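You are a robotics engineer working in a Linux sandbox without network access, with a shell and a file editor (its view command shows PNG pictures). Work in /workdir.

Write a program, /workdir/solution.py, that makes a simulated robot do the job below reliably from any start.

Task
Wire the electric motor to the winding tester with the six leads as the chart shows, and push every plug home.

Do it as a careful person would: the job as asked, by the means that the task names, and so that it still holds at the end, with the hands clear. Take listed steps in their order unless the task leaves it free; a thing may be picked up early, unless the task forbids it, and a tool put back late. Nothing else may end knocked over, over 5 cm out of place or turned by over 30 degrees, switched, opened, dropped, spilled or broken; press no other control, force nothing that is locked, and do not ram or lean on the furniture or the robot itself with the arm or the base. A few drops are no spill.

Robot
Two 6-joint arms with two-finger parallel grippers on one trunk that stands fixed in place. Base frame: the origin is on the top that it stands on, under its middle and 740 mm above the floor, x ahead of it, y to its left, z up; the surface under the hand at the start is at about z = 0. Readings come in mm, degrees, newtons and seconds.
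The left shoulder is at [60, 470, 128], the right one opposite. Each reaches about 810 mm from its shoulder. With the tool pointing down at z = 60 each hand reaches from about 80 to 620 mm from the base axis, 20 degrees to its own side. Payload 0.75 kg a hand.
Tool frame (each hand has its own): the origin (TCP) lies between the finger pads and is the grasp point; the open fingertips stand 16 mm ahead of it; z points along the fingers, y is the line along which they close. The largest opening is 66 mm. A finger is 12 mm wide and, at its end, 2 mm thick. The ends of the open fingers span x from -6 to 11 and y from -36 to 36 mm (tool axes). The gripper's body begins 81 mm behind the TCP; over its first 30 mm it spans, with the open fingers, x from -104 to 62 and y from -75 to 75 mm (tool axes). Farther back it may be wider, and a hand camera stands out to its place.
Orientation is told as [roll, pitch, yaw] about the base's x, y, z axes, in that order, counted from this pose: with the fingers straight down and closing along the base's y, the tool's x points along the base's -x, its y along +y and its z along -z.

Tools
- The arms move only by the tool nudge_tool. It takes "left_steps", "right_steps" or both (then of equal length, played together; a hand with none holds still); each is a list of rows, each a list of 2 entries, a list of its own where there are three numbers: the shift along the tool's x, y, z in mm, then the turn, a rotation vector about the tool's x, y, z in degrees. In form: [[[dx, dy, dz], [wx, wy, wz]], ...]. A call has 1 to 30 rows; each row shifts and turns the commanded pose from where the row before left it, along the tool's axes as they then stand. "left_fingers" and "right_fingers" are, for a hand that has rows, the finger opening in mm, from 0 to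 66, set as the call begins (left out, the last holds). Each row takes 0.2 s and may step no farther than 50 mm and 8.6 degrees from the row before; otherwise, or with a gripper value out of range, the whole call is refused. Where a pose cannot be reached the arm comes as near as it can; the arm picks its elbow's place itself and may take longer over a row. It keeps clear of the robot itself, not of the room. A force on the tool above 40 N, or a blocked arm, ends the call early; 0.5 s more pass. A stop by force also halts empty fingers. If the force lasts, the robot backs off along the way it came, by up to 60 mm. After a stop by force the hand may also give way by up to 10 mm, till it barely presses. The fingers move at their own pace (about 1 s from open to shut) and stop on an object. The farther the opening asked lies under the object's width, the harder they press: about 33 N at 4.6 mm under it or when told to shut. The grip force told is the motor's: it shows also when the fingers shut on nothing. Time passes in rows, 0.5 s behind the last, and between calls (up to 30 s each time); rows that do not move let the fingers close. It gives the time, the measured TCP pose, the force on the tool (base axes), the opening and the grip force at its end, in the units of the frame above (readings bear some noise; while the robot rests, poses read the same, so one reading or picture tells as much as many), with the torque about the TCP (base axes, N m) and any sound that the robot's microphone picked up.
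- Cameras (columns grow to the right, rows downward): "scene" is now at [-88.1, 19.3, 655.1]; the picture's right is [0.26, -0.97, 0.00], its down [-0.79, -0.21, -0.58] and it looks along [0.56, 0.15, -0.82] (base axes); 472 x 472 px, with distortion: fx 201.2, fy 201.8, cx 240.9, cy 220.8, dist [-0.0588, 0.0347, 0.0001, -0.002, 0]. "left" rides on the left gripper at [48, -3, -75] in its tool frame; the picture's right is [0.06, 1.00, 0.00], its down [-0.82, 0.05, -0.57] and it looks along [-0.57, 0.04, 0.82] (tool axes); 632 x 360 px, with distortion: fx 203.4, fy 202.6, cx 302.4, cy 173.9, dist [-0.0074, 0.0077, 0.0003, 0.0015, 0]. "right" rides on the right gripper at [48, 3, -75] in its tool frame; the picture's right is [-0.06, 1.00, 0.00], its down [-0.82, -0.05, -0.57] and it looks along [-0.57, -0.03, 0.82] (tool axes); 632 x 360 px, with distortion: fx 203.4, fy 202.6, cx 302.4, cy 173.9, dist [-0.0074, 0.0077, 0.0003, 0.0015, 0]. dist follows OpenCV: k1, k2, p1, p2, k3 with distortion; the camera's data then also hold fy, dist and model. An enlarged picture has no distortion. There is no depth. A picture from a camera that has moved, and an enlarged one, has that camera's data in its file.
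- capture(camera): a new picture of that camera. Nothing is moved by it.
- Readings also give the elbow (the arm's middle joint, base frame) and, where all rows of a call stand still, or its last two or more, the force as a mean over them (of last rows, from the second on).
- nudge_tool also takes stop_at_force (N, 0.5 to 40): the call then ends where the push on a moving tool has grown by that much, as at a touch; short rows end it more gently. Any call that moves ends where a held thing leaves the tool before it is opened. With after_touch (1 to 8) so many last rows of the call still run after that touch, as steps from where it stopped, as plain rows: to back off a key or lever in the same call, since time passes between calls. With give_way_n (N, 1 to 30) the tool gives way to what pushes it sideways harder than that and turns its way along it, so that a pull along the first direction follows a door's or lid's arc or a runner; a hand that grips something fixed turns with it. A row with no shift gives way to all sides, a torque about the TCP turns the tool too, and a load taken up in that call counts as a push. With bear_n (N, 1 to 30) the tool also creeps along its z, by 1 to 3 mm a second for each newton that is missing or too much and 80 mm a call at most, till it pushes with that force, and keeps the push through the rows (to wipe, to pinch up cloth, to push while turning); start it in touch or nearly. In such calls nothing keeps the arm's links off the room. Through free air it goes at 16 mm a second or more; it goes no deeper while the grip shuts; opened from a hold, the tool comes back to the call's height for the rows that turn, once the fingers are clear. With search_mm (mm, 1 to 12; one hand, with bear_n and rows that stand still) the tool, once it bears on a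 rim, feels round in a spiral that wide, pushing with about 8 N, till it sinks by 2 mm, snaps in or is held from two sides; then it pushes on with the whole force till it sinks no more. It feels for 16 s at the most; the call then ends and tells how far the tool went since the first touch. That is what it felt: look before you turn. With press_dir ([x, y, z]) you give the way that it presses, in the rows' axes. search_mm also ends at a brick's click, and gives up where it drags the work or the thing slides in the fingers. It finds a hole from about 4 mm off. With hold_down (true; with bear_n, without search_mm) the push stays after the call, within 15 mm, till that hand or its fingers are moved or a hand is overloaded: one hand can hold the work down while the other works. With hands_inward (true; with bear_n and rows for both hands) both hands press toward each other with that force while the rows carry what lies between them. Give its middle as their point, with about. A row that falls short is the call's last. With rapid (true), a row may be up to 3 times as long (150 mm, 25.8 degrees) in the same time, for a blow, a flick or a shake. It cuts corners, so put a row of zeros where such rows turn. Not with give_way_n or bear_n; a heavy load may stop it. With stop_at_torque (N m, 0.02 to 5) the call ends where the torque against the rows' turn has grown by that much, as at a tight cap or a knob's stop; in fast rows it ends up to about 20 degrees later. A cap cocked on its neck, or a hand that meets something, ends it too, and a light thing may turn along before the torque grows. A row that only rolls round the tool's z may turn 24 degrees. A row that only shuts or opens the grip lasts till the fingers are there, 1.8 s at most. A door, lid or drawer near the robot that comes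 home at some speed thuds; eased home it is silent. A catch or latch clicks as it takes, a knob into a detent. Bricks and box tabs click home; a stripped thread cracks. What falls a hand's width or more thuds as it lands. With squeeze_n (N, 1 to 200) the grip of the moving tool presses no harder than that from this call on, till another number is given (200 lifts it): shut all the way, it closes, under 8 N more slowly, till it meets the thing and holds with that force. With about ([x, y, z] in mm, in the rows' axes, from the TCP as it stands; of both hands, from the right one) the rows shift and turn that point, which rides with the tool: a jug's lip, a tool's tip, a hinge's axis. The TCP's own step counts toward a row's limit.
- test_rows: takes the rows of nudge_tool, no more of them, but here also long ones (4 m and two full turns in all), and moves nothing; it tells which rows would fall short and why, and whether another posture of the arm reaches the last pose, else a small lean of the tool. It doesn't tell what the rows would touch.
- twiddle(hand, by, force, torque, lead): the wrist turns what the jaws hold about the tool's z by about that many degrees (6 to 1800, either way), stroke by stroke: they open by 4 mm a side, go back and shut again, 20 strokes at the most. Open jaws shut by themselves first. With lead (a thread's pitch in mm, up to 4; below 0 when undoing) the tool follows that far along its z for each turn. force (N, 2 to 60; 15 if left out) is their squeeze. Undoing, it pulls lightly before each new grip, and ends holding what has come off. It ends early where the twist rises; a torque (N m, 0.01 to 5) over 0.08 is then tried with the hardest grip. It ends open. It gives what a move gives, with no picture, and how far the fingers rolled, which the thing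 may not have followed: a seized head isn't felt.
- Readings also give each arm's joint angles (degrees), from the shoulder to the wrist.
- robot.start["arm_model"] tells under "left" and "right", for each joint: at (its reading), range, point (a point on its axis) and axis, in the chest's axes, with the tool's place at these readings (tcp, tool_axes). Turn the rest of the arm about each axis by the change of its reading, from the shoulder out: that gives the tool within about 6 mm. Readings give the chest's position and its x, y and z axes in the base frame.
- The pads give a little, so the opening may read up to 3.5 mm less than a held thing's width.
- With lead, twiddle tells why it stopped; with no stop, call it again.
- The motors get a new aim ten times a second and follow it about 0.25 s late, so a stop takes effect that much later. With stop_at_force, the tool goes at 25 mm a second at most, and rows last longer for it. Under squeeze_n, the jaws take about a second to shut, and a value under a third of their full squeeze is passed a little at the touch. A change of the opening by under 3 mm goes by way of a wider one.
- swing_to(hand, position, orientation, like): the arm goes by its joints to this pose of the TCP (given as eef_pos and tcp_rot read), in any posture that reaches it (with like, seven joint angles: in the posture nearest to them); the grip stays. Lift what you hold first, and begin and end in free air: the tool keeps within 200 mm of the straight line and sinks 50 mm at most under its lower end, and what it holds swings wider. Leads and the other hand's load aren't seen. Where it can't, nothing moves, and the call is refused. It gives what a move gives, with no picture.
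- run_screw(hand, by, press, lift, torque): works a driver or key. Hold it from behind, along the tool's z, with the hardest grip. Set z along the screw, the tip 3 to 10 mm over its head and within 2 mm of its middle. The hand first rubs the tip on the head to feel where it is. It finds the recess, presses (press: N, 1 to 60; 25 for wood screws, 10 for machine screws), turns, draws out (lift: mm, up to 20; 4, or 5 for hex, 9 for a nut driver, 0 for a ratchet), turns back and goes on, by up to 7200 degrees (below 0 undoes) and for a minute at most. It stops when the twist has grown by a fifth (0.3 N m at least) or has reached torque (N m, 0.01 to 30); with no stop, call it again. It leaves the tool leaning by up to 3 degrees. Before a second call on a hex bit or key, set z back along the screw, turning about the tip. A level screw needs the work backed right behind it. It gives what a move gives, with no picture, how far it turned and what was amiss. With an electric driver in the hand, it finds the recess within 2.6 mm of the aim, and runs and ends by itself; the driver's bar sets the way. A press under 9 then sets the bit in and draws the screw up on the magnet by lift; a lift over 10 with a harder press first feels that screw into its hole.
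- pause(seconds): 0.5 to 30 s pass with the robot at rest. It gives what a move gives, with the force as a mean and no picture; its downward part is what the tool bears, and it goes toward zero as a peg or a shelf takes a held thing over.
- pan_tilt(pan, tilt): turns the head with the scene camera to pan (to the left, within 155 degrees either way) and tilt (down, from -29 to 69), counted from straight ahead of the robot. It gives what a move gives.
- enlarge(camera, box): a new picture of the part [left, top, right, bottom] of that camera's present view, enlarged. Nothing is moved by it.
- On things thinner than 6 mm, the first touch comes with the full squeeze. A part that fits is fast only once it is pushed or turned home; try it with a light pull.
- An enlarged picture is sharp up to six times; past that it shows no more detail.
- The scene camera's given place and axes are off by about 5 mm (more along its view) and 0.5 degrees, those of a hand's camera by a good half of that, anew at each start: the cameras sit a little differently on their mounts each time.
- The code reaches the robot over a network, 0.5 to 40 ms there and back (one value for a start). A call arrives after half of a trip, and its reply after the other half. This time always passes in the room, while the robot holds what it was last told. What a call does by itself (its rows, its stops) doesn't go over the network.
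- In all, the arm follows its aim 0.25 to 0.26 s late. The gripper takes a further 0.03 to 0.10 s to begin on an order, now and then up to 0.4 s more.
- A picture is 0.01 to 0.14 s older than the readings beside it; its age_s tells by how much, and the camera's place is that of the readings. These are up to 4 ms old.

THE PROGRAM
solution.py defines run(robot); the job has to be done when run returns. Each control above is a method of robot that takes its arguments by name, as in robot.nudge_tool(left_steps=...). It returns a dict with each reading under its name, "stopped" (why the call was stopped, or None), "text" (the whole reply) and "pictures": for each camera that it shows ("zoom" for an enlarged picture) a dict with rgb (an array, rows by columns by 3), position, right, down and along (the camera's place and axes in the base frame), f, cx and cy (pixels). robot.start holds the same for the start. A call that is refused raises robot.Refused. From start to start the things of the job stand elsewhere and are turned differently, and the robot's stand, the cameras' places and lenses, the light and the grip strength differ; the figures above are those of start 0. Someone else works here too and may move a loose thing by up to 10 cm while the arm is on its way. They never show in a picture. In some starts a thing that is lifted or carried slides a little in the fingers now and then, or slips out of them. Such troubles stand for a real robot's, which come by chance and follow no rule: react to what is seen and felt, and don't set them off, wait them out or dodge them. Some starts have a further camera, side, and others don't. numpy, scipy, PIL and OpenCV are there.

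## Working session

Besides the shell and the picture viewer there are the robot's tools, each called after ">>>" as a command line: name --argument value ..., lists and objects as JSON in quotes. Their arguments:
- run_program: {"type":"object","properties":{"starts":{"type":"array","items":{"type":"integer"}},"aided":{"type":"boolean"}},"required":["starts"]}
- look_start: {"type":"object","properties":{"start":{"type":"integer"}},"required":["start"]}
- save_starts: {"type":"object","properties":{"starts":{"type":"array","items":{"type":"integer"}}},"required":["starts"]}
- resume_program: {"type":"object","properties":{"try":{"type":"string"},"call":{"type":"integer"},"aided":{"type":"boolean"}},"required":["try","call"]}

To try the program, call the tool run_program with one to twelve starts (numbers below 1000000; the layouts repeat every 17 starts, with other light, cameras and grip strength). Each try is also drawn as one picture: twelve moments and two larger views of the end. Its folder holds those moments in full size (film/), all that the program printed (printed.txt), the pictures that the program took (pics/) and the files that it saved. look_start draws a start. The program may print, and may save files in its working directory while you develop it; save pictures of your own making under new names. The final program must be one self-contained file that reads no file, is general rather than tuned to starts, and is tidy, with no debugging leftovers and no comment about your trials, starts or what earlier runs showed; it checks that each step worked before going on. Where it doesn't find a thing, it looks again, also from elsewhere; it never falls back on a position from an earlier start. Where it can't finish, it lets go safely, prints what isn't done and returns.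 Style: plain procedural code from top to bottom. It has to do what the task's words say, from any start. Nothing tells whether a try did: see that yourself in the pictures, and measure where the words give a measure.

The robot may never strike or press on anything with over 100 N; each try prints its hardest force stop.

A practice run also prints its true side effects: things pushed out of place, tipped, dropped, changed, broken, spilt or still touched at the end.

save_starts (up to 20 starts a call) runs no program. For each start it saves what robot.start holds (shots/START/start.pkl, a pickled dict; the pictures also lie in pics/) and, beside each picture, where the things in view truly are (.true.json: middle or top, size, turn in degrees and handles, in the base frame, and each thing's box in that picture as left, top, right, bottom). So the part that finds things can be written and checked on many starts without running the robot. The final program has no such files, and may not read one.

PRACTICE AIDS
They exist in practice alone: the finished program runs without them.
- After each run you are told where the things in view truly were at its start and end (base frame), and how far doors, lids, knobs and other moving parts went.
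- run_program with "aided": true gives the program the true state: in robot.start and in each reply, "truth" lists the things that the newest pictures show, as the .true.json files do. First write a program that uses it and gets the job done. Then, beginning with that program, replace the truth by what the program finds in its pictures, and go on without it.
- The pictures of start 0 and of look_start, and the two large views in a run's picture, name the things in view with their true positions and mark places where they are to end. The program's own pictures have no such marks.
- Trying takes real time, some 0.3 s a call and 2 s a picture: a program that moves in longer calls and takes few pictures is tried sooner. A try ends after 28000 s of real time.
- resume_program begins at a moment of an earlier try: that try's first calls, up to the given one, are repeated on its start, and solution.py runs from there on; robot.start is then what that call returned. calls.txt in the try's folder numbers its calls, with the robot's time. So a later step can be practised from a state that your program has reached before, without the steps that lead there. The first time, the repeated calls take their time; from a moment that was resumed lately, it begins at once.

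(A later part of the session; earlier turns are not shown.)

View /workdir/v/a.png

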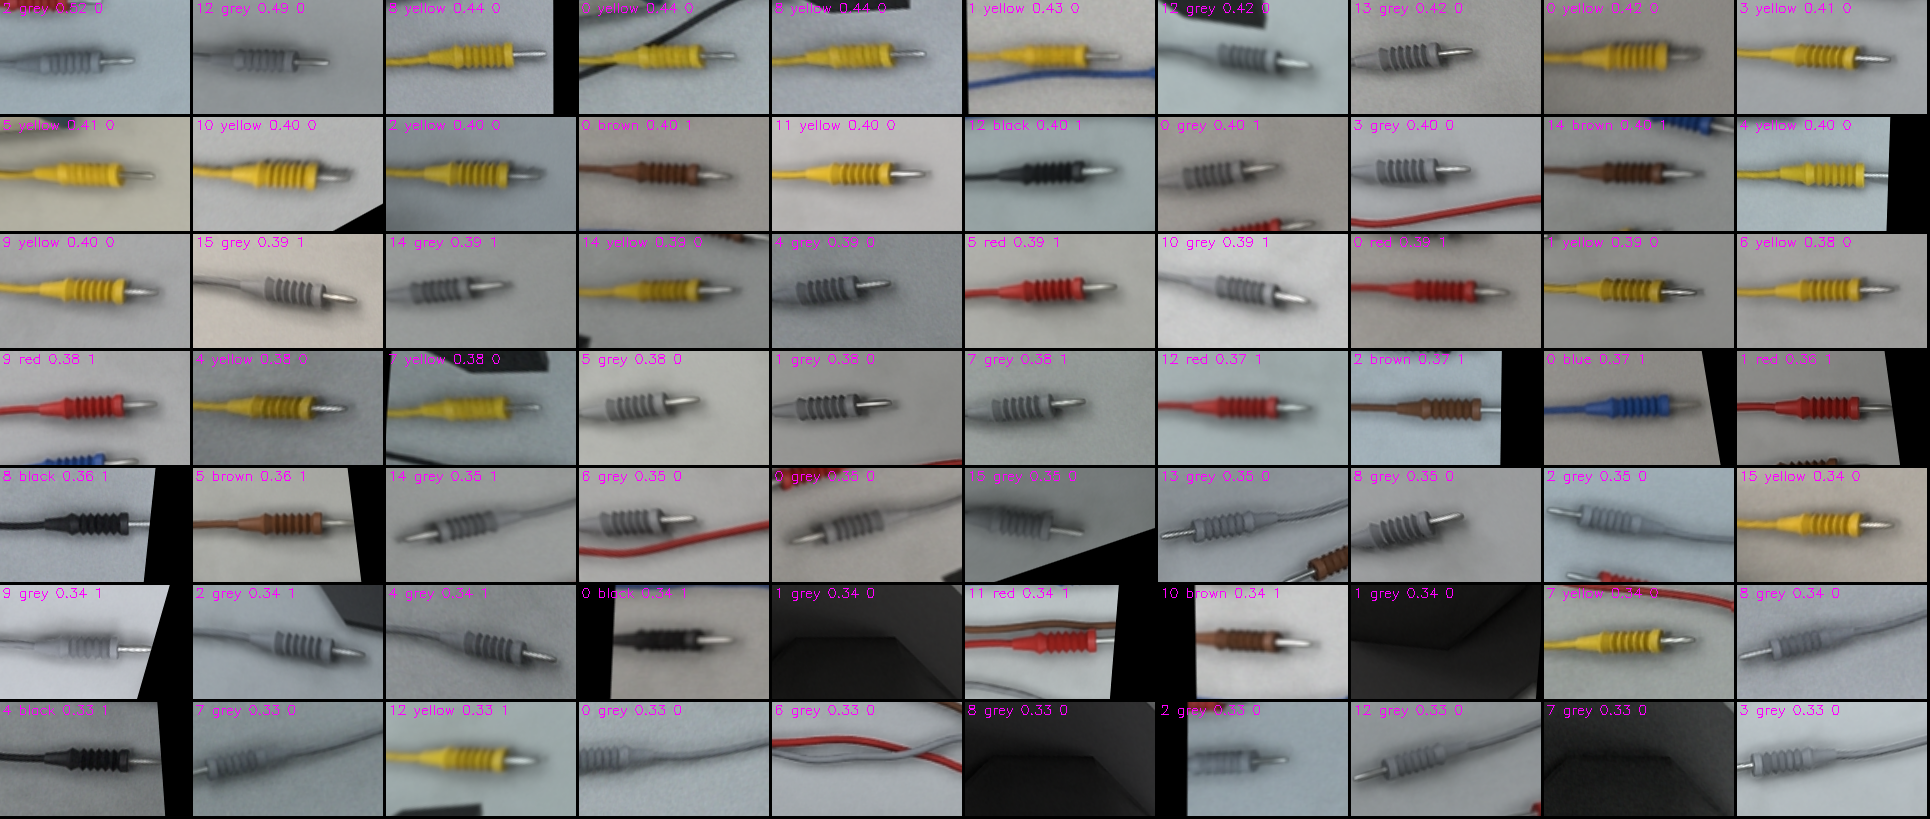

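```bash
cd /workdir && ls && wc -l src/*.py && cat mk.py dev0.py
```

```text
an1.py
an2.py
an3.py
cal.pkl
dev0.py
e1.py
e10.py
e11.py
e2.py
e3.py
e4.py
e5.py
e6.py
e7.py
e8.py
e9.py
edges.pkl
faces.pkl
fr.pkl
kin.py
lib0.py
mk.py
mont.py
obs.pkl
off.py
pics
runs
shots
solution.py
src
start0
sv.py
t1.py
t10.py
t11.py
t12.py
t13.py
t14.py
t15.py
t16.py
t2.py
t3.py
t4.py
t5.py
t6.py
t7.py
t8.py
t9.py
v
vis.py
  192 src/p1_arm.py
  172 src/p2_face.py
   99 src/p3_calib.py
   90 src/p4_room.py
   73 src/p5_plug.py
   35 src/p6_insert.py
  661 total
import sys,glob,base64,zlib,pickle
src=''.join(open(f).read() for f in sorted(glob.glob('/workdir/src/p*.py')))
if len(sys.argv)>1:
    src+=open('/workdir/dev0.py').read()+open(sys.argv[1]).read()
if len(sys.argv)>2:
    b=open(sys.argv[2],'rb').read();src+='\nSTATE=%r\n'%base64.b64encode(zlib.compress(b)).decode();print('resume at call',pickle.loads(b)['calls'])
compile(src,'solution.py','exec');open('/workdir/solution.py','w').write(src)

import pickle, time, base64, zlib
np.set_printoptions(precision=2,suppress=True,linewidth=200)
LOG=[];CALLS=[0];LAST={}
class Counted:
    def __init__(s,r): s.r=r;s.start=r.start
    def __getattr__(s,n):
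        def f(*a,**k):
            CALLS[0]+=1;out=getattr(s.r,n)(*a,**k);LAST['reply']=out
            if 'truth' in out: LAST['truth']=out['truth']
            return out
        return f
def bare(arm): return {k:(v.copy() if hasattr(v,'copy') else v) for k,v in arm.items() if k not in('robot','other')}
_send=send
def send(arm,aims,*a,**k):
    q0=arm['read'].copy();ok=_send(arm,aims,*a,**k)
    LOG.append(dict(tag='send',call=CALLS[0],hand=arm['name'],q0=q0,aims=aims,read=arm['read'].copy(),force=arm['force'],ok=ok,width=arm['width'],opts=(a,k),reply={k:v for k,v in LAST['reply'].items() if k not in('pictures','truth')}));return ok
_picture=picture
def picture(arm,*a,**k):
    pic=_picture(arm,*a,**k)
    LOG.append(dict(tag='pic',call=CALLS[0],name=LAST.pop('name',''),hand=arm['name'],pic=dict(pic,image=pic['image'].astype(np.uint8)),arm=bare(arm),args=a,faces=[(f.get('place'),f.get('turned')) for f in(MOTOR,TESTER)]));return pic
def named(n): LAST['name']=n
def save(): pickle.dump(LOG,open('log.pkl','wb'))
def snap(name,arms,**more):
    pickle.dump(dict(calls=CALLS[0],arms=[bare(a) for a in arms],motor=MOTOR,tester=TESTER,more=more),open('snap_%s.pkl'%name,'wb'));print('snap',name,'at call',CALLS[0])
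def restore(robot):
    d=pickle.loads(zlib.decompress(base64.b64decode(STATE)));CALLS[0]=d['calls'];MOTOR.update(d['motor']);TESTER.update(d['tester'])
    for a in d['arms']: a['robot']=robot
    d['arms'][0]['other'],d['arms'][1]['other']=d['arms'][::-1]
    return d['arms'],d['more']
def run(robot):
    try: experiment(Counted(robot))
    finally: save()
def watch(arm,tg,hw=60,name='watch'):
    named(name);return picture(arm,np.array(tg,float),hw)
def show(a,t=''):
    print(t,'tcp',pose(a)[0],'F',a['force'],'w',a['width'])
def heard():
    t=LAST['reply']['text'];return [l for l in t.split('\n') if any(w in l.lower() for w in('sound','click','hear','thud','stop','felt','sank','went'))]
```

```bash
cd /workdir && cat src/p0*.py src/p1_arm.py src/p2_face.py 2>/dev/null
```

```text
"""Wire the motor to the winding tester. Lengths are in mm, angles in degrees."""
from itertools import product

import cv2
import numpy as np
from scipy.optimize import least_squares

UP = np.array([0., 0., 1.])
JOINTS = [0, 1, 3, 4, 5, 6]
LEAN = 11.31                           # of the upper arm when the shoulder reads zero
CAMERA = np.array([48., 0., -75.])     # tool frame
TIP = np.array([9.6, 0., 16.])         # leading corner of the fingertips, tool frame


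# ---------------------------------------------------------------- geometry

def unit(v):
    return np.asarray(v, float) / np.linalg.norm(v)


def turn(vector):
    return cv2.Rodrigues(np.radians(np.asarray(vector, float)))[0]


def turn_of(matrix):
    return np.degrees(cv2.Rodrigues(matrix)[0].ravel())


def about_y(angle):
    c, s = np.cos(np.radians(angle)), np.sin(np.radians(angle))
    return np.array([[c, 0, s], [0, 1, 0], [-s, 0, c]])


def about_z(angle):
    c, s = np.cos(np.radians(angle)), np.sin(np.radians(angle))
    return np.array([[c, -s, 0], [s, c, 0], [0, 0, 1]])


def heading(v):
    return np.degrees(np.arctan2(v[1], v[0]))


def tool_axes(yaw, tilt, lean=0.):
    """Fingers down, tilted forward along the heading yaw and leant about that heading."""
    return about_z(yaw) @ turn([lean, 0, 0]) @ about_y(180 - tilt)


def links(arm, q):
    """The tool's place and axes, and a point on and the direction of each joint's axis."""
    upper, fore, hand = arm["lengths"]
    a = about_z(q[0])
    b = a @ about_y(q[1] + q[2])
    c = b @ about_z(q[3])
    axes = c @ about_y(q[4]) @ about_z(q[5])
    elbow = arm["shoulder"] + upper * (a @ about_y(q[1] + LEAN))[:, 2]
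    wrist = elbow + fore * b[:, 2]
    return (wrist + hand * axes[:, 2], axes,
            np.array([arm["shoulder"], arm["shoulder"], elbow, wrist, wrist, wrist]),
            np.array([a[:, 2], a[:, 1], a[:, 1], b[:, 2], c[:, 1], axes[:, 2]]))


def forward(arm, q):
    return links(arm, q)[:2]


def postures(arm, place, axes):
    """The joint angles that give a pose, whatever the joints' ranges."""
    upper, fore, hand = arm["lengths"]
    d = place - hand * axes[:, 2] - arm["shoulder"]
    r = np.linalg.norm(d)
    if not 60 < r < upper + fore - 0.1:
        return []
    slope = np.degrees(np.arctan2(np.hypot(d[0], d[1]), d[2]))
    first = slope - np.degrees(np.arccos((upper**2 + r**2 - fore**2) / (2 * upper * r))) - LEAN
    second = slope + np.degrees(np.arccos((fore**2 + r**2 - upper**2) / (2 * fore * r)))
    w = (about_z(heading(d)) @ about_y(second)).T @ axes
    return [np.array([heading(d), first, second - first, heading(s * w[:2, 2]),
                      s * np.degrees(np.arccos(np.clip(w[2, 2], -1, 1))),
                      heading([-s * w[2, 0], s * w[2, 1]])]) for s in (1, -1)]


def nearest_posture(arm, place, axes, near):
    found = [near + (q - near + 180) % 360 - 180 for q in postures(arm, place, axes)]
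    return min(found, key=lambda q: np.abs(q - near).sum(), default=None)


def joint_room(arm, q):
    """How far a true posture stays from the joints' ends and from a stretched wrist."""
    read = q - arm["offset"]
    return min((read - arm["range"][:, 0]).min(), (arm["range"][:, 1] - read).min(), q[4] - 15)


def inverse(arm, place, axes, room=3.):
    found = postures(arm, place, axes)
    if not found:
        return None
    q = (found[0] - arm["offset"] + 180) % 360 - 180 + arm["offset"]
    return q if joint_room(arm, q) >= room else None


# ---------------------------------------------------------------- the arms

def make_arm(robot, name):
    model = robot.start["arm_model"][name]
    points = np.array(model["point"]) + robot.start["chest position"]
    ends = [points[1], points[3], points[5], np.add(model["tcp"], robot.start["chest position"])]
    side = 1 if name == "left" else -1
    arm = dict(robot=robot, name=name, side=side, shoulder=points[1],
               lengths=np.round(np.linalg.norm(np.diff(ends, axis=0), axis=1)),
               range=np.array(model["range"])[JOINTS], signs=np.array([-side, 1, 1, -side, 1, -side]),
               offset=np.zeros(6), mount=np.zeros(6))
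    take_readings(arm, robot.start)
    arm["aim"] = aim_for(arm, arm["read"], 0)
    arm["opening"] = arm["width"]
    return arm


def take_readings(arm, reply):
    name = arm["name"]
    roll, pitch, yaw = reply[name + "_tcp_rot"]
    arm["read pose"] = (np.array(reply[name + "_eef_pos"]),
                        about_z(yaw) @ about_y(pitch) @ turn([roll, 0, 0]) @ about_y(180))
    angles = np.array(reply[name + "_joint angles"])[JOINTS] * arm["signs"]
    finer = nearest_posture(arm, *arm["read pose"], angles)
    arm["read"] = angles if finer is None or np.abs(finer - angles).max() > 2 else finer
    arm["force"] = np.array(reply[name + "_ft_force"])
    arm["width"] = reply[name + "_grip_width"]


def posture(arm):
    return arm["read"] + arm["offset"]


def pose(arm):
    return forward(arm, posture(arm))


def friction_band(arm, q):
    """By how much the aim must lead each joint, moving down and moving up, against sag and friction."""
    _, axes, points, _ = links(arm, q)
    middles = np.array([points[1:3].mean(0), points[2:4].mean(0), points[3] + 85 * axes[:, 2]])
    load = (middles - points[1]) @ about_z(q[0])[:, 0] @ [0.0078, 0.0078, 0.0088]
    return (np.array([-0.15, -0.28 - 0.28 * load, -0.74, -0.12, -0.2, -0.15]),
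            np.array([0.15, 0.33 - 0.08 * load, -0.02, 0.12, 0.2, 0.15]))


def aim_for(arm, q, step):
    """The aim that leaves the arm in the true posture q after a step of its joints."""
    down, up = friction_band(arm, q)
    return q - arm["offset"] + (up + down) / 2 + np.clip(step / 0.05, -1, 1) * (up - down) / 2


def rows_through(arm, aims):
    """Rows that carry the commanded pose through these joint aims."""
    rows = []
    for a, b in zip([arm["aim"]] + aims, aims):
        count = 1
        while True:
            poses = [forward(arm, a + (b - a) * i / count) for i in range(count + 1)]
            steps = np.array([[one[1].T @ (two[0] - one[0]), turn_of(one[1].T @ two[1])]
                              for one, two in zip(poses, poses[1:])])
            if (np.linalg.norm(steps, axis=2) < [49, 8.4]).all():
                break
            count += 1
        rows += steps.tolist()
    return rows


def send(arm, aims, fingers=None, rest=0, **options):
    """Move through joint aims. Tells whether the call ran to its end."""
    rows = rows_through(arm, aims) + [[[0, 0, 0], [0, 0, 0]]] * rest
    if fingers is not None:
        options[arm["name"] + "_fingers"] = arm["opening"] = fingers
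    for i in range(0, len(rows), 30):
        reply = arm["robot"].nudge_tool(**{arm["name"] + "_steps": rows[i:i + 30]}, **options)
        take_readings(arm, reply)
        if reply["stopped"]:
            print(arm["name"], "hand:", reply["stopped"])
            arm["aim"] = arm["read"].copy()
            return False
    arm["aim"] = aims[-1] if aims else arm["aim"]
    return True


def follow(arm, path, fingers=None, rest=0, free=True):
    """Move through true postures. A miss in free air tells how far the aim is off what it is taken for."""
    aims = [aim_for(arm, q, q - last) for last, q in zip([posture(arm)] + path, path)]
    if not send(arm, aims, fingers, rest):
        return False
    if free:
        arm["aim"] = arm["aim"] - 0.75 * np.clip(path[-1] - posture(arm), -2, 2)
    return True


# ---------------------------------------------------------------- pictures

def camera_of(arm, q, on_tool):
    """The hand camera's true place and axes in a true posture."""
    place, axes = forward(arm, q)
    return dict(at=place + axes @ (on_tool["at"] + arm["mount"][:3]),
                axes=axes @ turn(arm["mount"][3:]) @ on_tool["axes"])


def camera_on_tool(arm, shot):
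    place, axes = arm["read pose"]
    u, _, v = np.linalg.svd(np.c_[shot["right"], shot["down"], shot["along"]])
    return dict(at=axes.T @ (shot["position"] - place), axes=axes.T @ u @ v,
                f=shot["f"], middle=np.array([shot["cx"], shot["cy"]]))


def project(pic, points):
    c = (points - pic["at"]) @ pic["axes"]
    return c[..., :2] / np.maximum(c[..., 2:], 1.) * pic["f"] + pic["middle"]


def scale_at(pic, point):
    return pic["f"] / max((point - pic["at"]) @ pic["axes"][:, 2], 1.)


def picture(arm, target, half_width):
    """An enlarged picture that shows half_width to either side of a place."""
    view = dict(arm["lens"], **camera_of(arm, posture(arm), arm["lens"]))
    size = arm["frame"]
    half = np.clip(half_width * scale_at(view, target), size[0] / 12, size[0] / 2) * size / size[0]
    middle = np.clip(project(view, target), half, size - half)
    box = [int(v) for v in np.r_[middle - half, middle + half]]
    shot = arm["robot"].enlarge(camera=arm["name"], box=box)["pictures"]["zoom"]
    lens = dict(camera_on_tool(arm, shot), at=arm["lens"]["at"], axes=arm["lens"]["axes"])
    return dict(lens, **camera_of(arm, posture(arm), lens), image=shot["rgb"].astype(np.float32))


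def sample(image, pixels, fill):
    pixels = pixels.astype(np.float32)
    return cv2.remap(image, pixels[..., 0], pixels[..., 1], cv2.INTER_LINEAR, borderValue=(fill,) * 3)


def plane_view(pic, middle, right, down, size, scale, image=None):
    """The picture laid onto a plane, and the place of its first pixel."""
    width, height = int(size[0] * scale), int(size[1] * scale)
    corner = middle - (right * (width - 1) + down * (height - 1)) / 2 / scale
    lens = np.array([[pic["f"], 0, pic["middle"][0]], [0, pic["f"], pic["middle"][1]], [0, 0, 1]])
    mapping = lens @ pic["axes"].T @ np.c_[right / scale, down / scale, corner - pic["at"]]
    return cv2.warpPerspective(pic["image"] if image is None else image, mapping, (width, height),
                               flags=cv2.INTER_LINEAR | cv2.WARP_INVERSE_MAP), corner


def find_edges(pic, pixels, normals, gap, reach, contrast):
    """Offsets along the outward normals to edges whose log(inside / outside) is like contrast."""
    n, g = int(np.ceil(2 * reach)), max(2, round(2 * gap))
    t = np.arange(-n - 2 * g, n + 2 * g + 1) / 2
    lines = sample(pic["image"], pixels[:, None] + normals[:, None] * t[:, None], -1e6)
    lines = cv2.blur(lines, (g | 1, 1))
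    inside, outside = lines[:, g:-3 * g], lines[:, 3 * g:-g]
    ratio = np.log(np.maximum(inside, 0) + 8) - np.log(np.maximum(outside, 0) + 8)
    size = np.linalg.norm(contrast, axis=1)[:, None]
    along = np.einsum("ijk,ik->ij", ratio, contrast) / size
    across = np.sqrt(np.maximum((ratio**2).sum(2) - along**2, 0))
    alike = ((np.minimum(inside, outside).min(2) >= 0) & (along > 0.35 * size)
             & (along < 1.7 * size + 0.1) & (across < 0.12 + 0.3 * along))
    slope = np.einsum("ijk,ik->ij", lines[:, 2 * g - 1:-2 * g - 1] - lines[:, 2 * g + 1:1 - 2 * g], contrast)
    score = np.where(alike, slope * np.exp(-0.5 * (t[2 * g:-2 * g] / reach)**2), 0)
    best, rows = np.clip(score.argmax(1), 1, 2 * n - 1), np.arange(len(pixels))
    a, b, c = slope[rows, best - 1], slope[rows, best], slope[rows, best + 1]
    found = (score[rows, best] > 0) & (b >= 0.97 * np.maximum(a, c))
    return t[best + 2 * g] + 0.25 * np.clip((a - c) / np.minimum(a - 2 * b + c, -1e-6), -2, 2), found


def pose_step(pic, points, normals, offsets, found, pivot, tolerance, stiffness, pull):
    """The shift and turn about pivot that best bring model points onto their edges, and which agree."""
    pixels = project(pic, points)
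    moves = list(np.eye(3)) + [np.radians(np.cross(e, points - pivot)) for e in np.eye(3)]
    slopes = np.array([((project(pic, points + m / 100) - pixels) * normals).sum(1) * 100 for m in moves]).T
    step = np.zeros(6)
    for width in tolerance * np.array([4, 2, 1, 1]):
        weights = found / (1 + ((offsets - slopes @ step) / width)**2)**2
        step = np.linalg.solve(slopes.T @ (slopes * weights[:, None]) + stiffness,
                               slopes.T @ (weights * offsets) + stiffness @ pull)
    return step, found & (np.abs(offsets - slopes @ step) < tolerance)


def fit_outline(pic, outline, place, axes, reaches, stiffness):
    """Fit a model's edges (points, directions with the inside on their left, contrasts) to a picture."""
    points, directions, contrast = outline
    total = np.zeros(6)
    for reach in reaches:
        world, scale = place + points @ axes.T, scale_at(pic, place)
        pixels = project(pic, world)
        along = project(pic, world + 0.1 * directions @ axes.T) - pixels
        normals = np.c_[-along[:, 1], along[:, 0]] / (np.linalg.norm(along, axis=1)[:, None] + 1e-9)
        offsets, found = find_edges(pic, pixels, normals, max(1.5, 0.6 * scale), max(2, reach * scale), contrast)
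        step, agree = pose_step(pic, world, normals, offsets, found, place, max(0.7, reach * scale / 4),
                                np.diag(np.repeat(stiffness, 3)), -total)
        place, axes, total = place + step[:3], turn(step[3:]) @ axes, total + step
    return place, axes, agree


# ---------------------------------------------------------------- the two faces with sockets

# A face's axes are right, up and out; its colours are as seen in plain light.
TESTER = dict(name="tester", labels="1 2 3 4 5 6".split(), label_at=25, radius=12., height=43., unrest=(0.5, 0.3, 0.3),
              sockets=np.array([[37. * (i - 2.5), 0, 0] for i in range(6)]), border=(-114, 114, -35, 59),
              axes=np.array([[0., 0, -1], [-1, 0, 0], [0, 1, 0]]), ground=(125, 125, 113), rim=(45, 70, 90),
              discs=[(78, 48, 35), (128, 28, 25), (32, 32, 32), (138, 112, 18), (97, 100, 103), (28, 55, 108)])
MOTOR = dict(name="motor", labels="W2 U2 V2 U1 V1 W1".split(), label_at=-19, radius=8.5, height=146., unrest=(0.7, 0.7, 2),
             sockets=np.array([[u, v, 0.] for v in (23, -23) for u in (-38, 0, 38)]), border=(-58, 58, -56, 40),
             axes=np.array([[0., 1, 0], [-1, 0, 0], [0, 0, 1]]), ground=(205, 203, 180), rim=(75, 110, 135),
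             discs=[(48, 52, 52)] * 6)


def face_template(face, scale):
    left, right, bottom, top = face["border"]
    image = np.full((4 * (top - bottom + 8), 4 * (right - left + 8), 3), face["rim"], np.uint8)
    image[16:-16, 16:-16] = face["ground"]
    for (u, v, _), colour, label in zip(face["sockets"], face["discs"], face["labels"]):
        x, y = int(4 * (u - left + 4)), int(4 * (top - v + 4))
        cv2.circle(image, (x, y), int(4 * face["radius"]), colour, -1)
        (width, height), _ = cv2.getTextSize(label, 0, 2.4, 8)
        cv2.putText(image, label, (x - width // 2, y - 4 * face["label_at"] + height // 2 - 3), 0, 2.4, (40,) * 3, 8)
    image = cv2.resize(image.astype(np.float32), None, fx=scale / 4, fy=scale / 4, interpolation=cv2.INTER_AREA)
    return cv2.GaussianBlur(image, (0, 0), 1.5 * scale)


def circle_outline(middle, radius, contrast, count=36):
    a = np.arange(count) * 2 * np.pi / count
    ring = np.c_[np.cos(a), np.sin(a), 0 * a]
    return middle + radius * ring, np.cross(UP, ring), np.tile(contrast, (count, 1))


def line_outline(start, end, contrast, count=24):
    return (np.linspace(start, end, count + 2)[1:-1], np.tile(unit(np.subtract(end, start)), (count, 1)),
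            np.tile(contrast, (count, 1)))


def joined(outlines):
    return [np.vstack(part) for part in zip(*outlines)]


def face_outline(face):
    left, right, bottom, top = face["border"]
    corners = [(left, bottom, 0), (left, top, 0), (right, top, 0), (right, bottom, 0)]
    return joined([circle_outline(socket, face["radius"], np.log(np.divide(colour, face["ground"])))
                   for socket, colour in zip(face["sockets"], face["discs"])]
                  + [line_outline(corners[i - 1], corners[i], np.log(np.divide(face["rim"], face["ground"])))
                     for i in range(4)])


def find_face(pic, face, guess):
    """Search for a face round a guessed place. Gives its place and axes, or None."""
    scale, trials = 0.4, []
    template = face_template(face, scale)
    image = cv2.GaussianBlur(pic["image"], (0, 0), 1.2 * scale_at(pic, guess))
    for yaw in range(-30, 31, 6):
        axes = about_z(yaw) @ face["axes"]
        for far in 1.05**np.arange(-7, 8):
            view, corner = plane_view(pic, pic["at"] + (guess - pic["at"]) * far, axes[:, 0], -axes[:, 1],
                                      (520, 380), scale, image)
            _, score, _, (x, y) = cv2.minMaxLoc(cv2.matchTemplate(view, template, cv2.TM_CCOEFF_NORMED))
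            shift = [x / scale + 4 - face["border"][0], -y / scale - 4 - face["border"][3], 0]
            trials.append((score, corner + axes @ shift, axes))
    for _, place, axes in sorted(trials, key=lambda trial: -trial[0])[:6]:
        place, axes, agree = fit_outline(pic, face_outline(face), place, axes, (6, 6, 4, 3, 2, 1.2, 1.2), (0.01, 0.05))
        if agree.mean() > 0.7:
            return place, axes
    return None
```

```bash
cd /workdir && cat src/p3_calib.py src/p4_room.py src/p5_plug.py src/p6_insert.py
```

```text
# ---------------------------------------------------------------- calibration

def face_marks(face, place, axes):
    left, right, bottom, top = face["border"]
    corners = [(u, v, 0) for u in (left, right) for v in (bottom, top)]
    return place + np.vstack([face["sockets"], corners]) @ axes.T


def sighting(arm, pic, face, place, axes):
    """What a picture of a face tells: the pixels of its marks in one posture."""
    return dict(arm=arm, face=face, read=arm["read"].copy(), f=pic["f"], middle=pic["middle"],
                pixels=project(pic, face_marks(face, place, axes)))


def sighting_miss(seen, wobble=0.):
    arm, face = seen["arm"], seen["face"]
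    view = dict(seen, **camera_of(arm, seen["read"] + arm["offset"] + wobble, arm["lens"]))
    return (project(view, face_marks(face, face["place"], face["turned"])) - seen["pixels"]).ravel()


def calibrate(arms, sightings):
    """Fit the joints' offsets, the cameras' mounts and the faces' poses to all sightings."""
    weights = []
    for seen in sightings:
        slopes = np.array([sighting_miss(seen, w) - sighting_miss(seen)
                           for w in np.diag([0.05, 0.07, 0.07, 0.15, 0.15, 0.15])])
        weights.append(np.linalg.inv(np.linalg.cholesky(slopes.T @ slopes + 0.2**2 * np.eye(slopes.shape[1]))))

    def misses(x):
        found = []
        for arm, part in zip(arms, x[:24].reshape(2, 12)):
            arm["offset"], arm["mount"] = part[:6].copy(), part[6:].copy()
            found.append(part / [2, 0.7, 0.7, 4, 3, 3, 3.5, 3.5, 3.5, 0.3, 0.3, 0.3])
        for face, part in zip((MOTOR, TESTER), x[24:].reshape(2, 6)):
            face["place"], face["turned"] = part[:3].copy(), about_z(part[5]) @ turn([*part[3:5], 0]) @ face["axes"]
            found.append(np.r_[part[2] - face["height"] - 0.8 * np.hypot(*part[3:5]), part[3:5]] / face["unrest"])
        return np.concatenate(found + [w @ sighting_miss(seen) for w, seen in zip(weights, sightings)])

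    start = np.concatenate([np.r_[arm["offset"], arm["mount"]] for arm in arms]
                           + [np.r_[face["place"], 0.1, 0.1, face_yaw(face)] for face in (MOTOR, TESTER)])
    return np.std(misses(least_squares(misses, start, max_nfev=20).x))


def face_yaw(face):
    return heading(face["turned"][:, 0]) + 90


def view_posture(arm, target, distance, tilt, yaw):
    """A posture that shows the target in the part of the picture that the fingers leave free."""
    axes = tool_axes(yaw, tilt)
    return inverse(arm, target - distance * axes @ about_y(-9)[:, 2] - axes @ CAMERA, axes)


def sight_face(arm, face, target, distance, tilt, yaw, half_width):
    q = view_posture(arm, target, distance, tilt, yaw)
    if q is None or not follow(arm, [q], rest=1):
        return []
    pic = picture(arm, target, half_width)
    found = find_face(pic, face, target)
    if found is None:
        return []
    face["place"], face["turned"] = found
    return [sighting(arm, pic, face, *found)]


def park(arm):
    return follow(arm, [inverse(arm, np.array([250., 440 * arm["side"], 320]), tool_axes(-20 * arm["side"], 0))])


def survey(left, right):
    """Find the motor and the tester, and calibrate both arms on them."""
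    sightings = []
    park(right)
    for arm, own, other, middle, far, views in (
            (left, MOTOR, TESTER, (470, 180), (400, 25, -45), [(230, 45, 5), (240, 25, -85), (240, 20, -25), (380, 35, -35)]),
            (right, TESTER, MOTOR, (410, -50), (450, 35, 40), [(280, 50, 35), (300, 45, -10), (330, 30, 15), (330, 45, 55)])):
        for shift in ((0, 0), (-90, 0), (0, 110), (0, -110), (70, 0), (-90, 110), (-90, -110)):
            sightings += sight_face(arm, own, np.r_[np.add(middle, shift), own["height"]], *far, 300)
            if "place" in own:
                break
        else:
            return False
        guess = other.get("place", own["place"] + [-65, -245, 0])
        for face, view in zip((own, own, own, other), views):
            target = np.r_[(own["place"] if face is own else guess)[:2], face["height"]]
            sightings += sight_face(arm, face, target, *view, 150 if face is MOTOR else 200)
        park(arm)
    print("calibration", len(sightings), calibrate([left, right], sightings))
    return True


def make_arms(robot):
    arms = make_arm(robot, "left"), make_arm(robot, "right")
    for arm in arms:
        shot = robot.start["pictures"][arm["name"]]
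        arm["lens"], arm["frame"] = camera_on_tool(arm, shot), np.array(shot["rgb"].shape[1::-1], float)
    return arms


# ---------------------------------------------------------------- keeping clear

def box_points(xs, ys, zs, step=16):
    grids = [np.linspace(a, b, int(np.ceil(abs(b - a) / step)) + 1) for a, b in (xs, ys, zs)]
    return np.array(np.meshgrid(*grids)).reshape(3, -1).T


HAND = np.vstack([box_points((-25, 18), (-75, 75), (-98, -72)), box_points((-65, 12), (-28, 28), (-140, -108)),
                  box_points((-112, -65), (-21, 21), (-138, -97)), box_points((38, 62), (-8, 8), (-90, -70)),
                  box_points((-30, 30), (-35, 35), (-220, -140), 30)])
FINGER = np.array([(x, y, z) for z, xs, thick in ((16, (0, 9.6), 2), (2, (-6, 14), 7), (-18, (-14, 20), 13),
                                                  (-40, (-24, 27), 20), (-60, (-22, 22), 20))
                   for x in xs for y in (0, thick)])
# Boxes round the devices and the chart, in their faces' axes: left, right, bottom, top, back, front.
BULK = [(TESTER, (-120, 120, -43, 67, -110, 0)), (MOTOR, (-62, 62, -60, 44, -40, 0)),
        (MOTOR, (-78, 105, -72, 52, -146, -45)), (MOTOR, (-78, 105, -52, 32, -146, -21)),
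        (MOTOR, (-106, -78, -17, -3, -90, -76)), (MOTOR, (-420, 130, 85, 200, -146, 280))]


def hand_points(opening):
    finger = FINGER + [0, opening / 2, 0]
    return np.vstack([HAND, finger, finger * [1, -1, 1]])


def room_at(points):
    """The least distance from these points to the devices and the chart."""
    least = np.inf
    for face, box in BULK:
        local = (points - face["place"]) @ face["turned"]
        beyond = np.maximum(np.array(box[::2]) - local, local - box[1::2])
        least = min(least, (np.linalg.norm(np.maximum(beyond, 0), axis=1) + np.minimum(beyond.max(1), 0)).min())
    return least


def room(arm, q, opening):
    """How far the hand stays from the devices, the chart and the table."""
    place, axes = forward(arm, q)
    points = place + hand_points(opening) @ axes.T
    if "plug" in arm:
        points = np.vstack([points, place + axes @ arm["plug"][0]])
    return min(room_at(points), points[:, 2].min())


def raised(arm, q, height):
    place, axes = forward(arm, q)
    return nearest_posture(arm, place + height * UP, axes, q)


def straight(arm, start, goal, step=25):
    """Postures along the straight line between two postures."""
    (a, a_axes), (b, b_axes) = forward(arm, start), forward(arm, goal)
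    whole = turn_of(b_axes @ a_axes.T)
    count, path = int(max(np.linalg.norm(b - a) / step, np.linalg.norm(whole) / 8)) + 1, [start]
    for part in np.arange(1, count + 1) / count:
        path.append(nearest_posture(arm, a + part * (b - a), turn(part * whole) @ a_axes, path[-1]))
    return path[1:]


def route(arm, goal, opening):
    """The lowest way up, across and down that keeps clear of everything."""
    start = posture(arm)
    needed = min(25, room(arm, start, opening) - 1, room(arm, goal, opening) - 1)
    for up, down in sorted(product((0, 40, 90, 160, 240), repeat=2), key=sum):
        corners = [start, raised(arm, start, up), raised(arm, goal, down), goal]
        if any(q is None or joint_room(arm, q) < -1 for q in corners[1:]):
            continue
        across = np.linspace(corners[1], corners[2], int(np.abs(corners[2] - corners[1]).max() / 3) + 2)
        if all(room(arm, q, opening) >= needed for q in across):
            return (straight(arm, start, corners[1], 45) if up else []) + [corners[2]] \
                + (straight(arm, corners[2], goal, 35) if down else [])
    return None


def travel(arm, goal, fingers=None):
    path = None if goal is None else route(arm, goal, max(arm["width"], fingers or 0))
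    return path is not None and follow(arm, path, fingers, rest=1)


def settle(arm, goal, point, tolerance=0.6):
    """Bring a point of the tool to where a posture has it, correcting what friction leaves."""
    place, axes = forward(arm, goal)
    for _ in range(4):
        now, now_axes = pose(arm)
        if np.linalg.norm(now + now_axes @ point - place - axes @ point) < tolerance:
            break
        if not follow(arm, straight(arm, posture(arm), goal, 15)):
            return False
    return True


# ---------------------------------------------------------------- seeing plugs

# The logarithm of each lead's colour over the table's.
COLOURS = dict(brown=(-0.72, -1.15, -1.5), red=(-0.24, -1.5, -1.6), black=(-1.65, -1.65, -1.6),
               yellow=(0., -0.2, -1.68), grey=(-0.55, -0.55, -0.52), blue=(-1.5, -0.96, -0.38))
# A plug's radius by the distance from the tip of its pin. A plug is given as its tip and the way it points.
PROFILE = np.array([(0, 1), (3.5, 2), (17, 2), (17.01, 5.9), (21, 5.9), *[(23 + 2 * i, 5.9 if i % 2 else 4.6) for i in range(10)],
                    (43.5, 4.4), (47, 5.9), (50, 3.9), (62, 2.9)])
PIN = 17.


def hull_mask(pic, bodies):
    """The pixels covered by convex bodies, each given by points."""
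    mask = np.zeros(pic["image"].shape[:2], np.uint8)
    for points in bodies:
        hull = cv2.convexHull(np.clip(project(pic, points) * 8, -1e6, 1e6).astype(np.int32))
        cv2.fillConvexPoly(mask, hull, 255, cv2.LINE_8, 3)
    return mask


def table_map(arm, pic, middle, size, scale):
    """The table from above in colours relative to its own, the part of it in sight, and the first pixel's place."""
    place, axes = pose(arm)
    finger = (FINGER[:-4] + [0, arm["width"] / 2, 0]) * [1.1, 1, 1]
    bodies = [place + (finger * [1, side, 1] + [0, 0, 2]) @ axes.T for side in (1, -1)]
    bodies += [face["place"] + box_points(box[:2], box[2:4], box[4:], 500) @ face["turned"].T for face, box in BULK[:-1]]
    frame = (np.r_[middle[:2], 6], np.array([1., 0, 0]), np.array([0., 1, 0]), size, scale)
    free = plane_view(pic, *frame, 255 - hull_mask(pic, bodies))[0] == 255
    view, corner = plane_view(pic, *frame, cv2.GaussianBlur(pic["image"], (0, 0), 0.35 * scale_at(pic, middle) / scale))
    small = cv2.resize(view * free[..., None], None, fx=0.4 / scale, fy=0.4 / scale, interpolation=cv2.INTER_AREA)
    small = cv2.morphologyEx(cv2.medianBlur(small, 5), cv2.MORPH_CLOSE, np.ones((15, 15), np.uint8))
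    ground = cv2.resize(cv2.blur(small, (5, 5)), view.shape[1::-1])
    return np.log((view + 4) / (ground + 4)), free, corner


def likeness(shades, colour):
    wanted = np.array(COLOURS[colour], np.float32)
    hue, light = wanted - wanted.mean(), shades.mean(2)
    off_hue = np.linalg.norm(shades - light[..., None] - hue, axis=2) / (0.09 + 0.27 * np.linalg.norm(hue))
    off_light = (light - wanted.mean()) / (0.22 if colour == "grey" else 0.45)
    return np.exp(-0.5 * (off_hue**2 + off_light**2))


def plugs_on_table(plan, colour, scale):
    """Likely plugs of a colour in a table map, best first: score, middle and heading."""
    shades, free, corner = plan
    alike = cv2.GaussianBlur(likeness(shades, colour), (0, 0), 0.8 * scale) * free
    margin, step = int(50 * scale), round(1.4 * scale)
    filled, blocked = np.pad(alike, margin), np.pad(alike + 0.6 * ~free, margin, constant_values=0.6)
    rows, columns = np.array(np.nonzero(cv2.GaussianBlur(filled, (0, 0), 3.5 * scale)[::step, ::step] > 0.42)) * step
    if not len(rows):
        return []

    def mean(image, yaw, along, across):
        x, y, _ = np.rint(about_z(yaw) @ (box_points(np.subtract(31, along), across, (0, 0), 3.5) * scale).T).astype(int)
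        return image[rows[:, None] + y, columns[:, None] + x].mean(1)

    yaws, scores = np.arange(0, 360, 6), []
    for yaw in yaws:
        body = [mean(filled, yaw, along, across) for along in ((19, 29), (33, 47)) for across in ((-4, -1), (1, 4))]
        front = 0.7 * mean(blocked, yaw, (3, 12), (-5, 5)) + 0.5 * mean(blocked, yaw, (-13, -3), (-3, 3))
        flanks = sum(mean(blocked, yaw, (18, 68), (9 * side, 12 * side)) for side in (-1, 1)) / 2
        scores.append((np.min(body, 0) + np.mean(body, 0)) / 2 * np.sqrt(mean(filled, yaw, (50, 67), (-1, 1)))
                      * np.maximum(1 - front, 0) * (1 - 0.8 * flanks))
    best, found = np.max(scores, 0), []
    while best.max() > 0.2 and len(found) < 4:
        i = best.argmax()
        middle = corner + np.array([columns[i] - margin, rows[i] - margin, 0]) / scale
        found.append((best[i], middle, float(yaws[np.argmax(scores, 0)[i]])))
        best[np.hypot(rows - rows[i], columns - columns[i]) < 28 * scale] = 0
    return found


# ---------------------------------------------------------------- plugging in

STIFFNESS = np.array([2.5, 4., 5., 1.8, 3.5, 0.25])     # of the joints, N m per degree


def strain(arm, q, point, force):
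    """The lead of the joints' aims that makes a point of the tool push with a force."""
    place, axes, points, directions = links(arm, q)
    return np.cross(directions, place + axes @ point - points) @ force / 1000 / STIFFNESS


def stroke(arm, point, mouth, way, axes, goal, most, force=0., step=2.):
    """Drive a point of the tool along a line from mouth, holding it on the line as the force grows.
    Ends at the depth goal or when the force most brings it no farther; gives depth and force."""
    aside, stalled = np.zeros(3), 0
    for _ in range(40):
        place, now_axes = pose(arm)
        off = place + now_axes @ point - mouth
        depth = off @ way
        if depth >= goal or stalled == 2:
            break
        q = nearest_posture(arm, mouth + (depth + step) * way - axes @ point, axes, posture(arm))
        shifted = nearest_posture(arm, mouth + (depth + step) * way + aside - axes @ point, axes, q)
        if not send(arm, [aim_for(arm, shifted, q - posture(arm)) + strain(arm, q, point, force * way)]):
            break
        place, now_axes = pose(arm)
        off = place + now_axes @ point - mouth
        gain = off @ way - depth
        aside = np.clip(aside - 0.5 * (off - (off @ way) * way), -5, 5)
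        stalled = stalled + 1 if force >= most and gain < 0.3 else 0
        print("   push %.1f" % force, off @ np.c_[axes[:, 1], np.cross(way, axes[:, 1]), way], aside, arm["force"] @ way, heard())
        force = np.clip(force + 1.5 * (step - gain), 0, most)
    return depth, force
```

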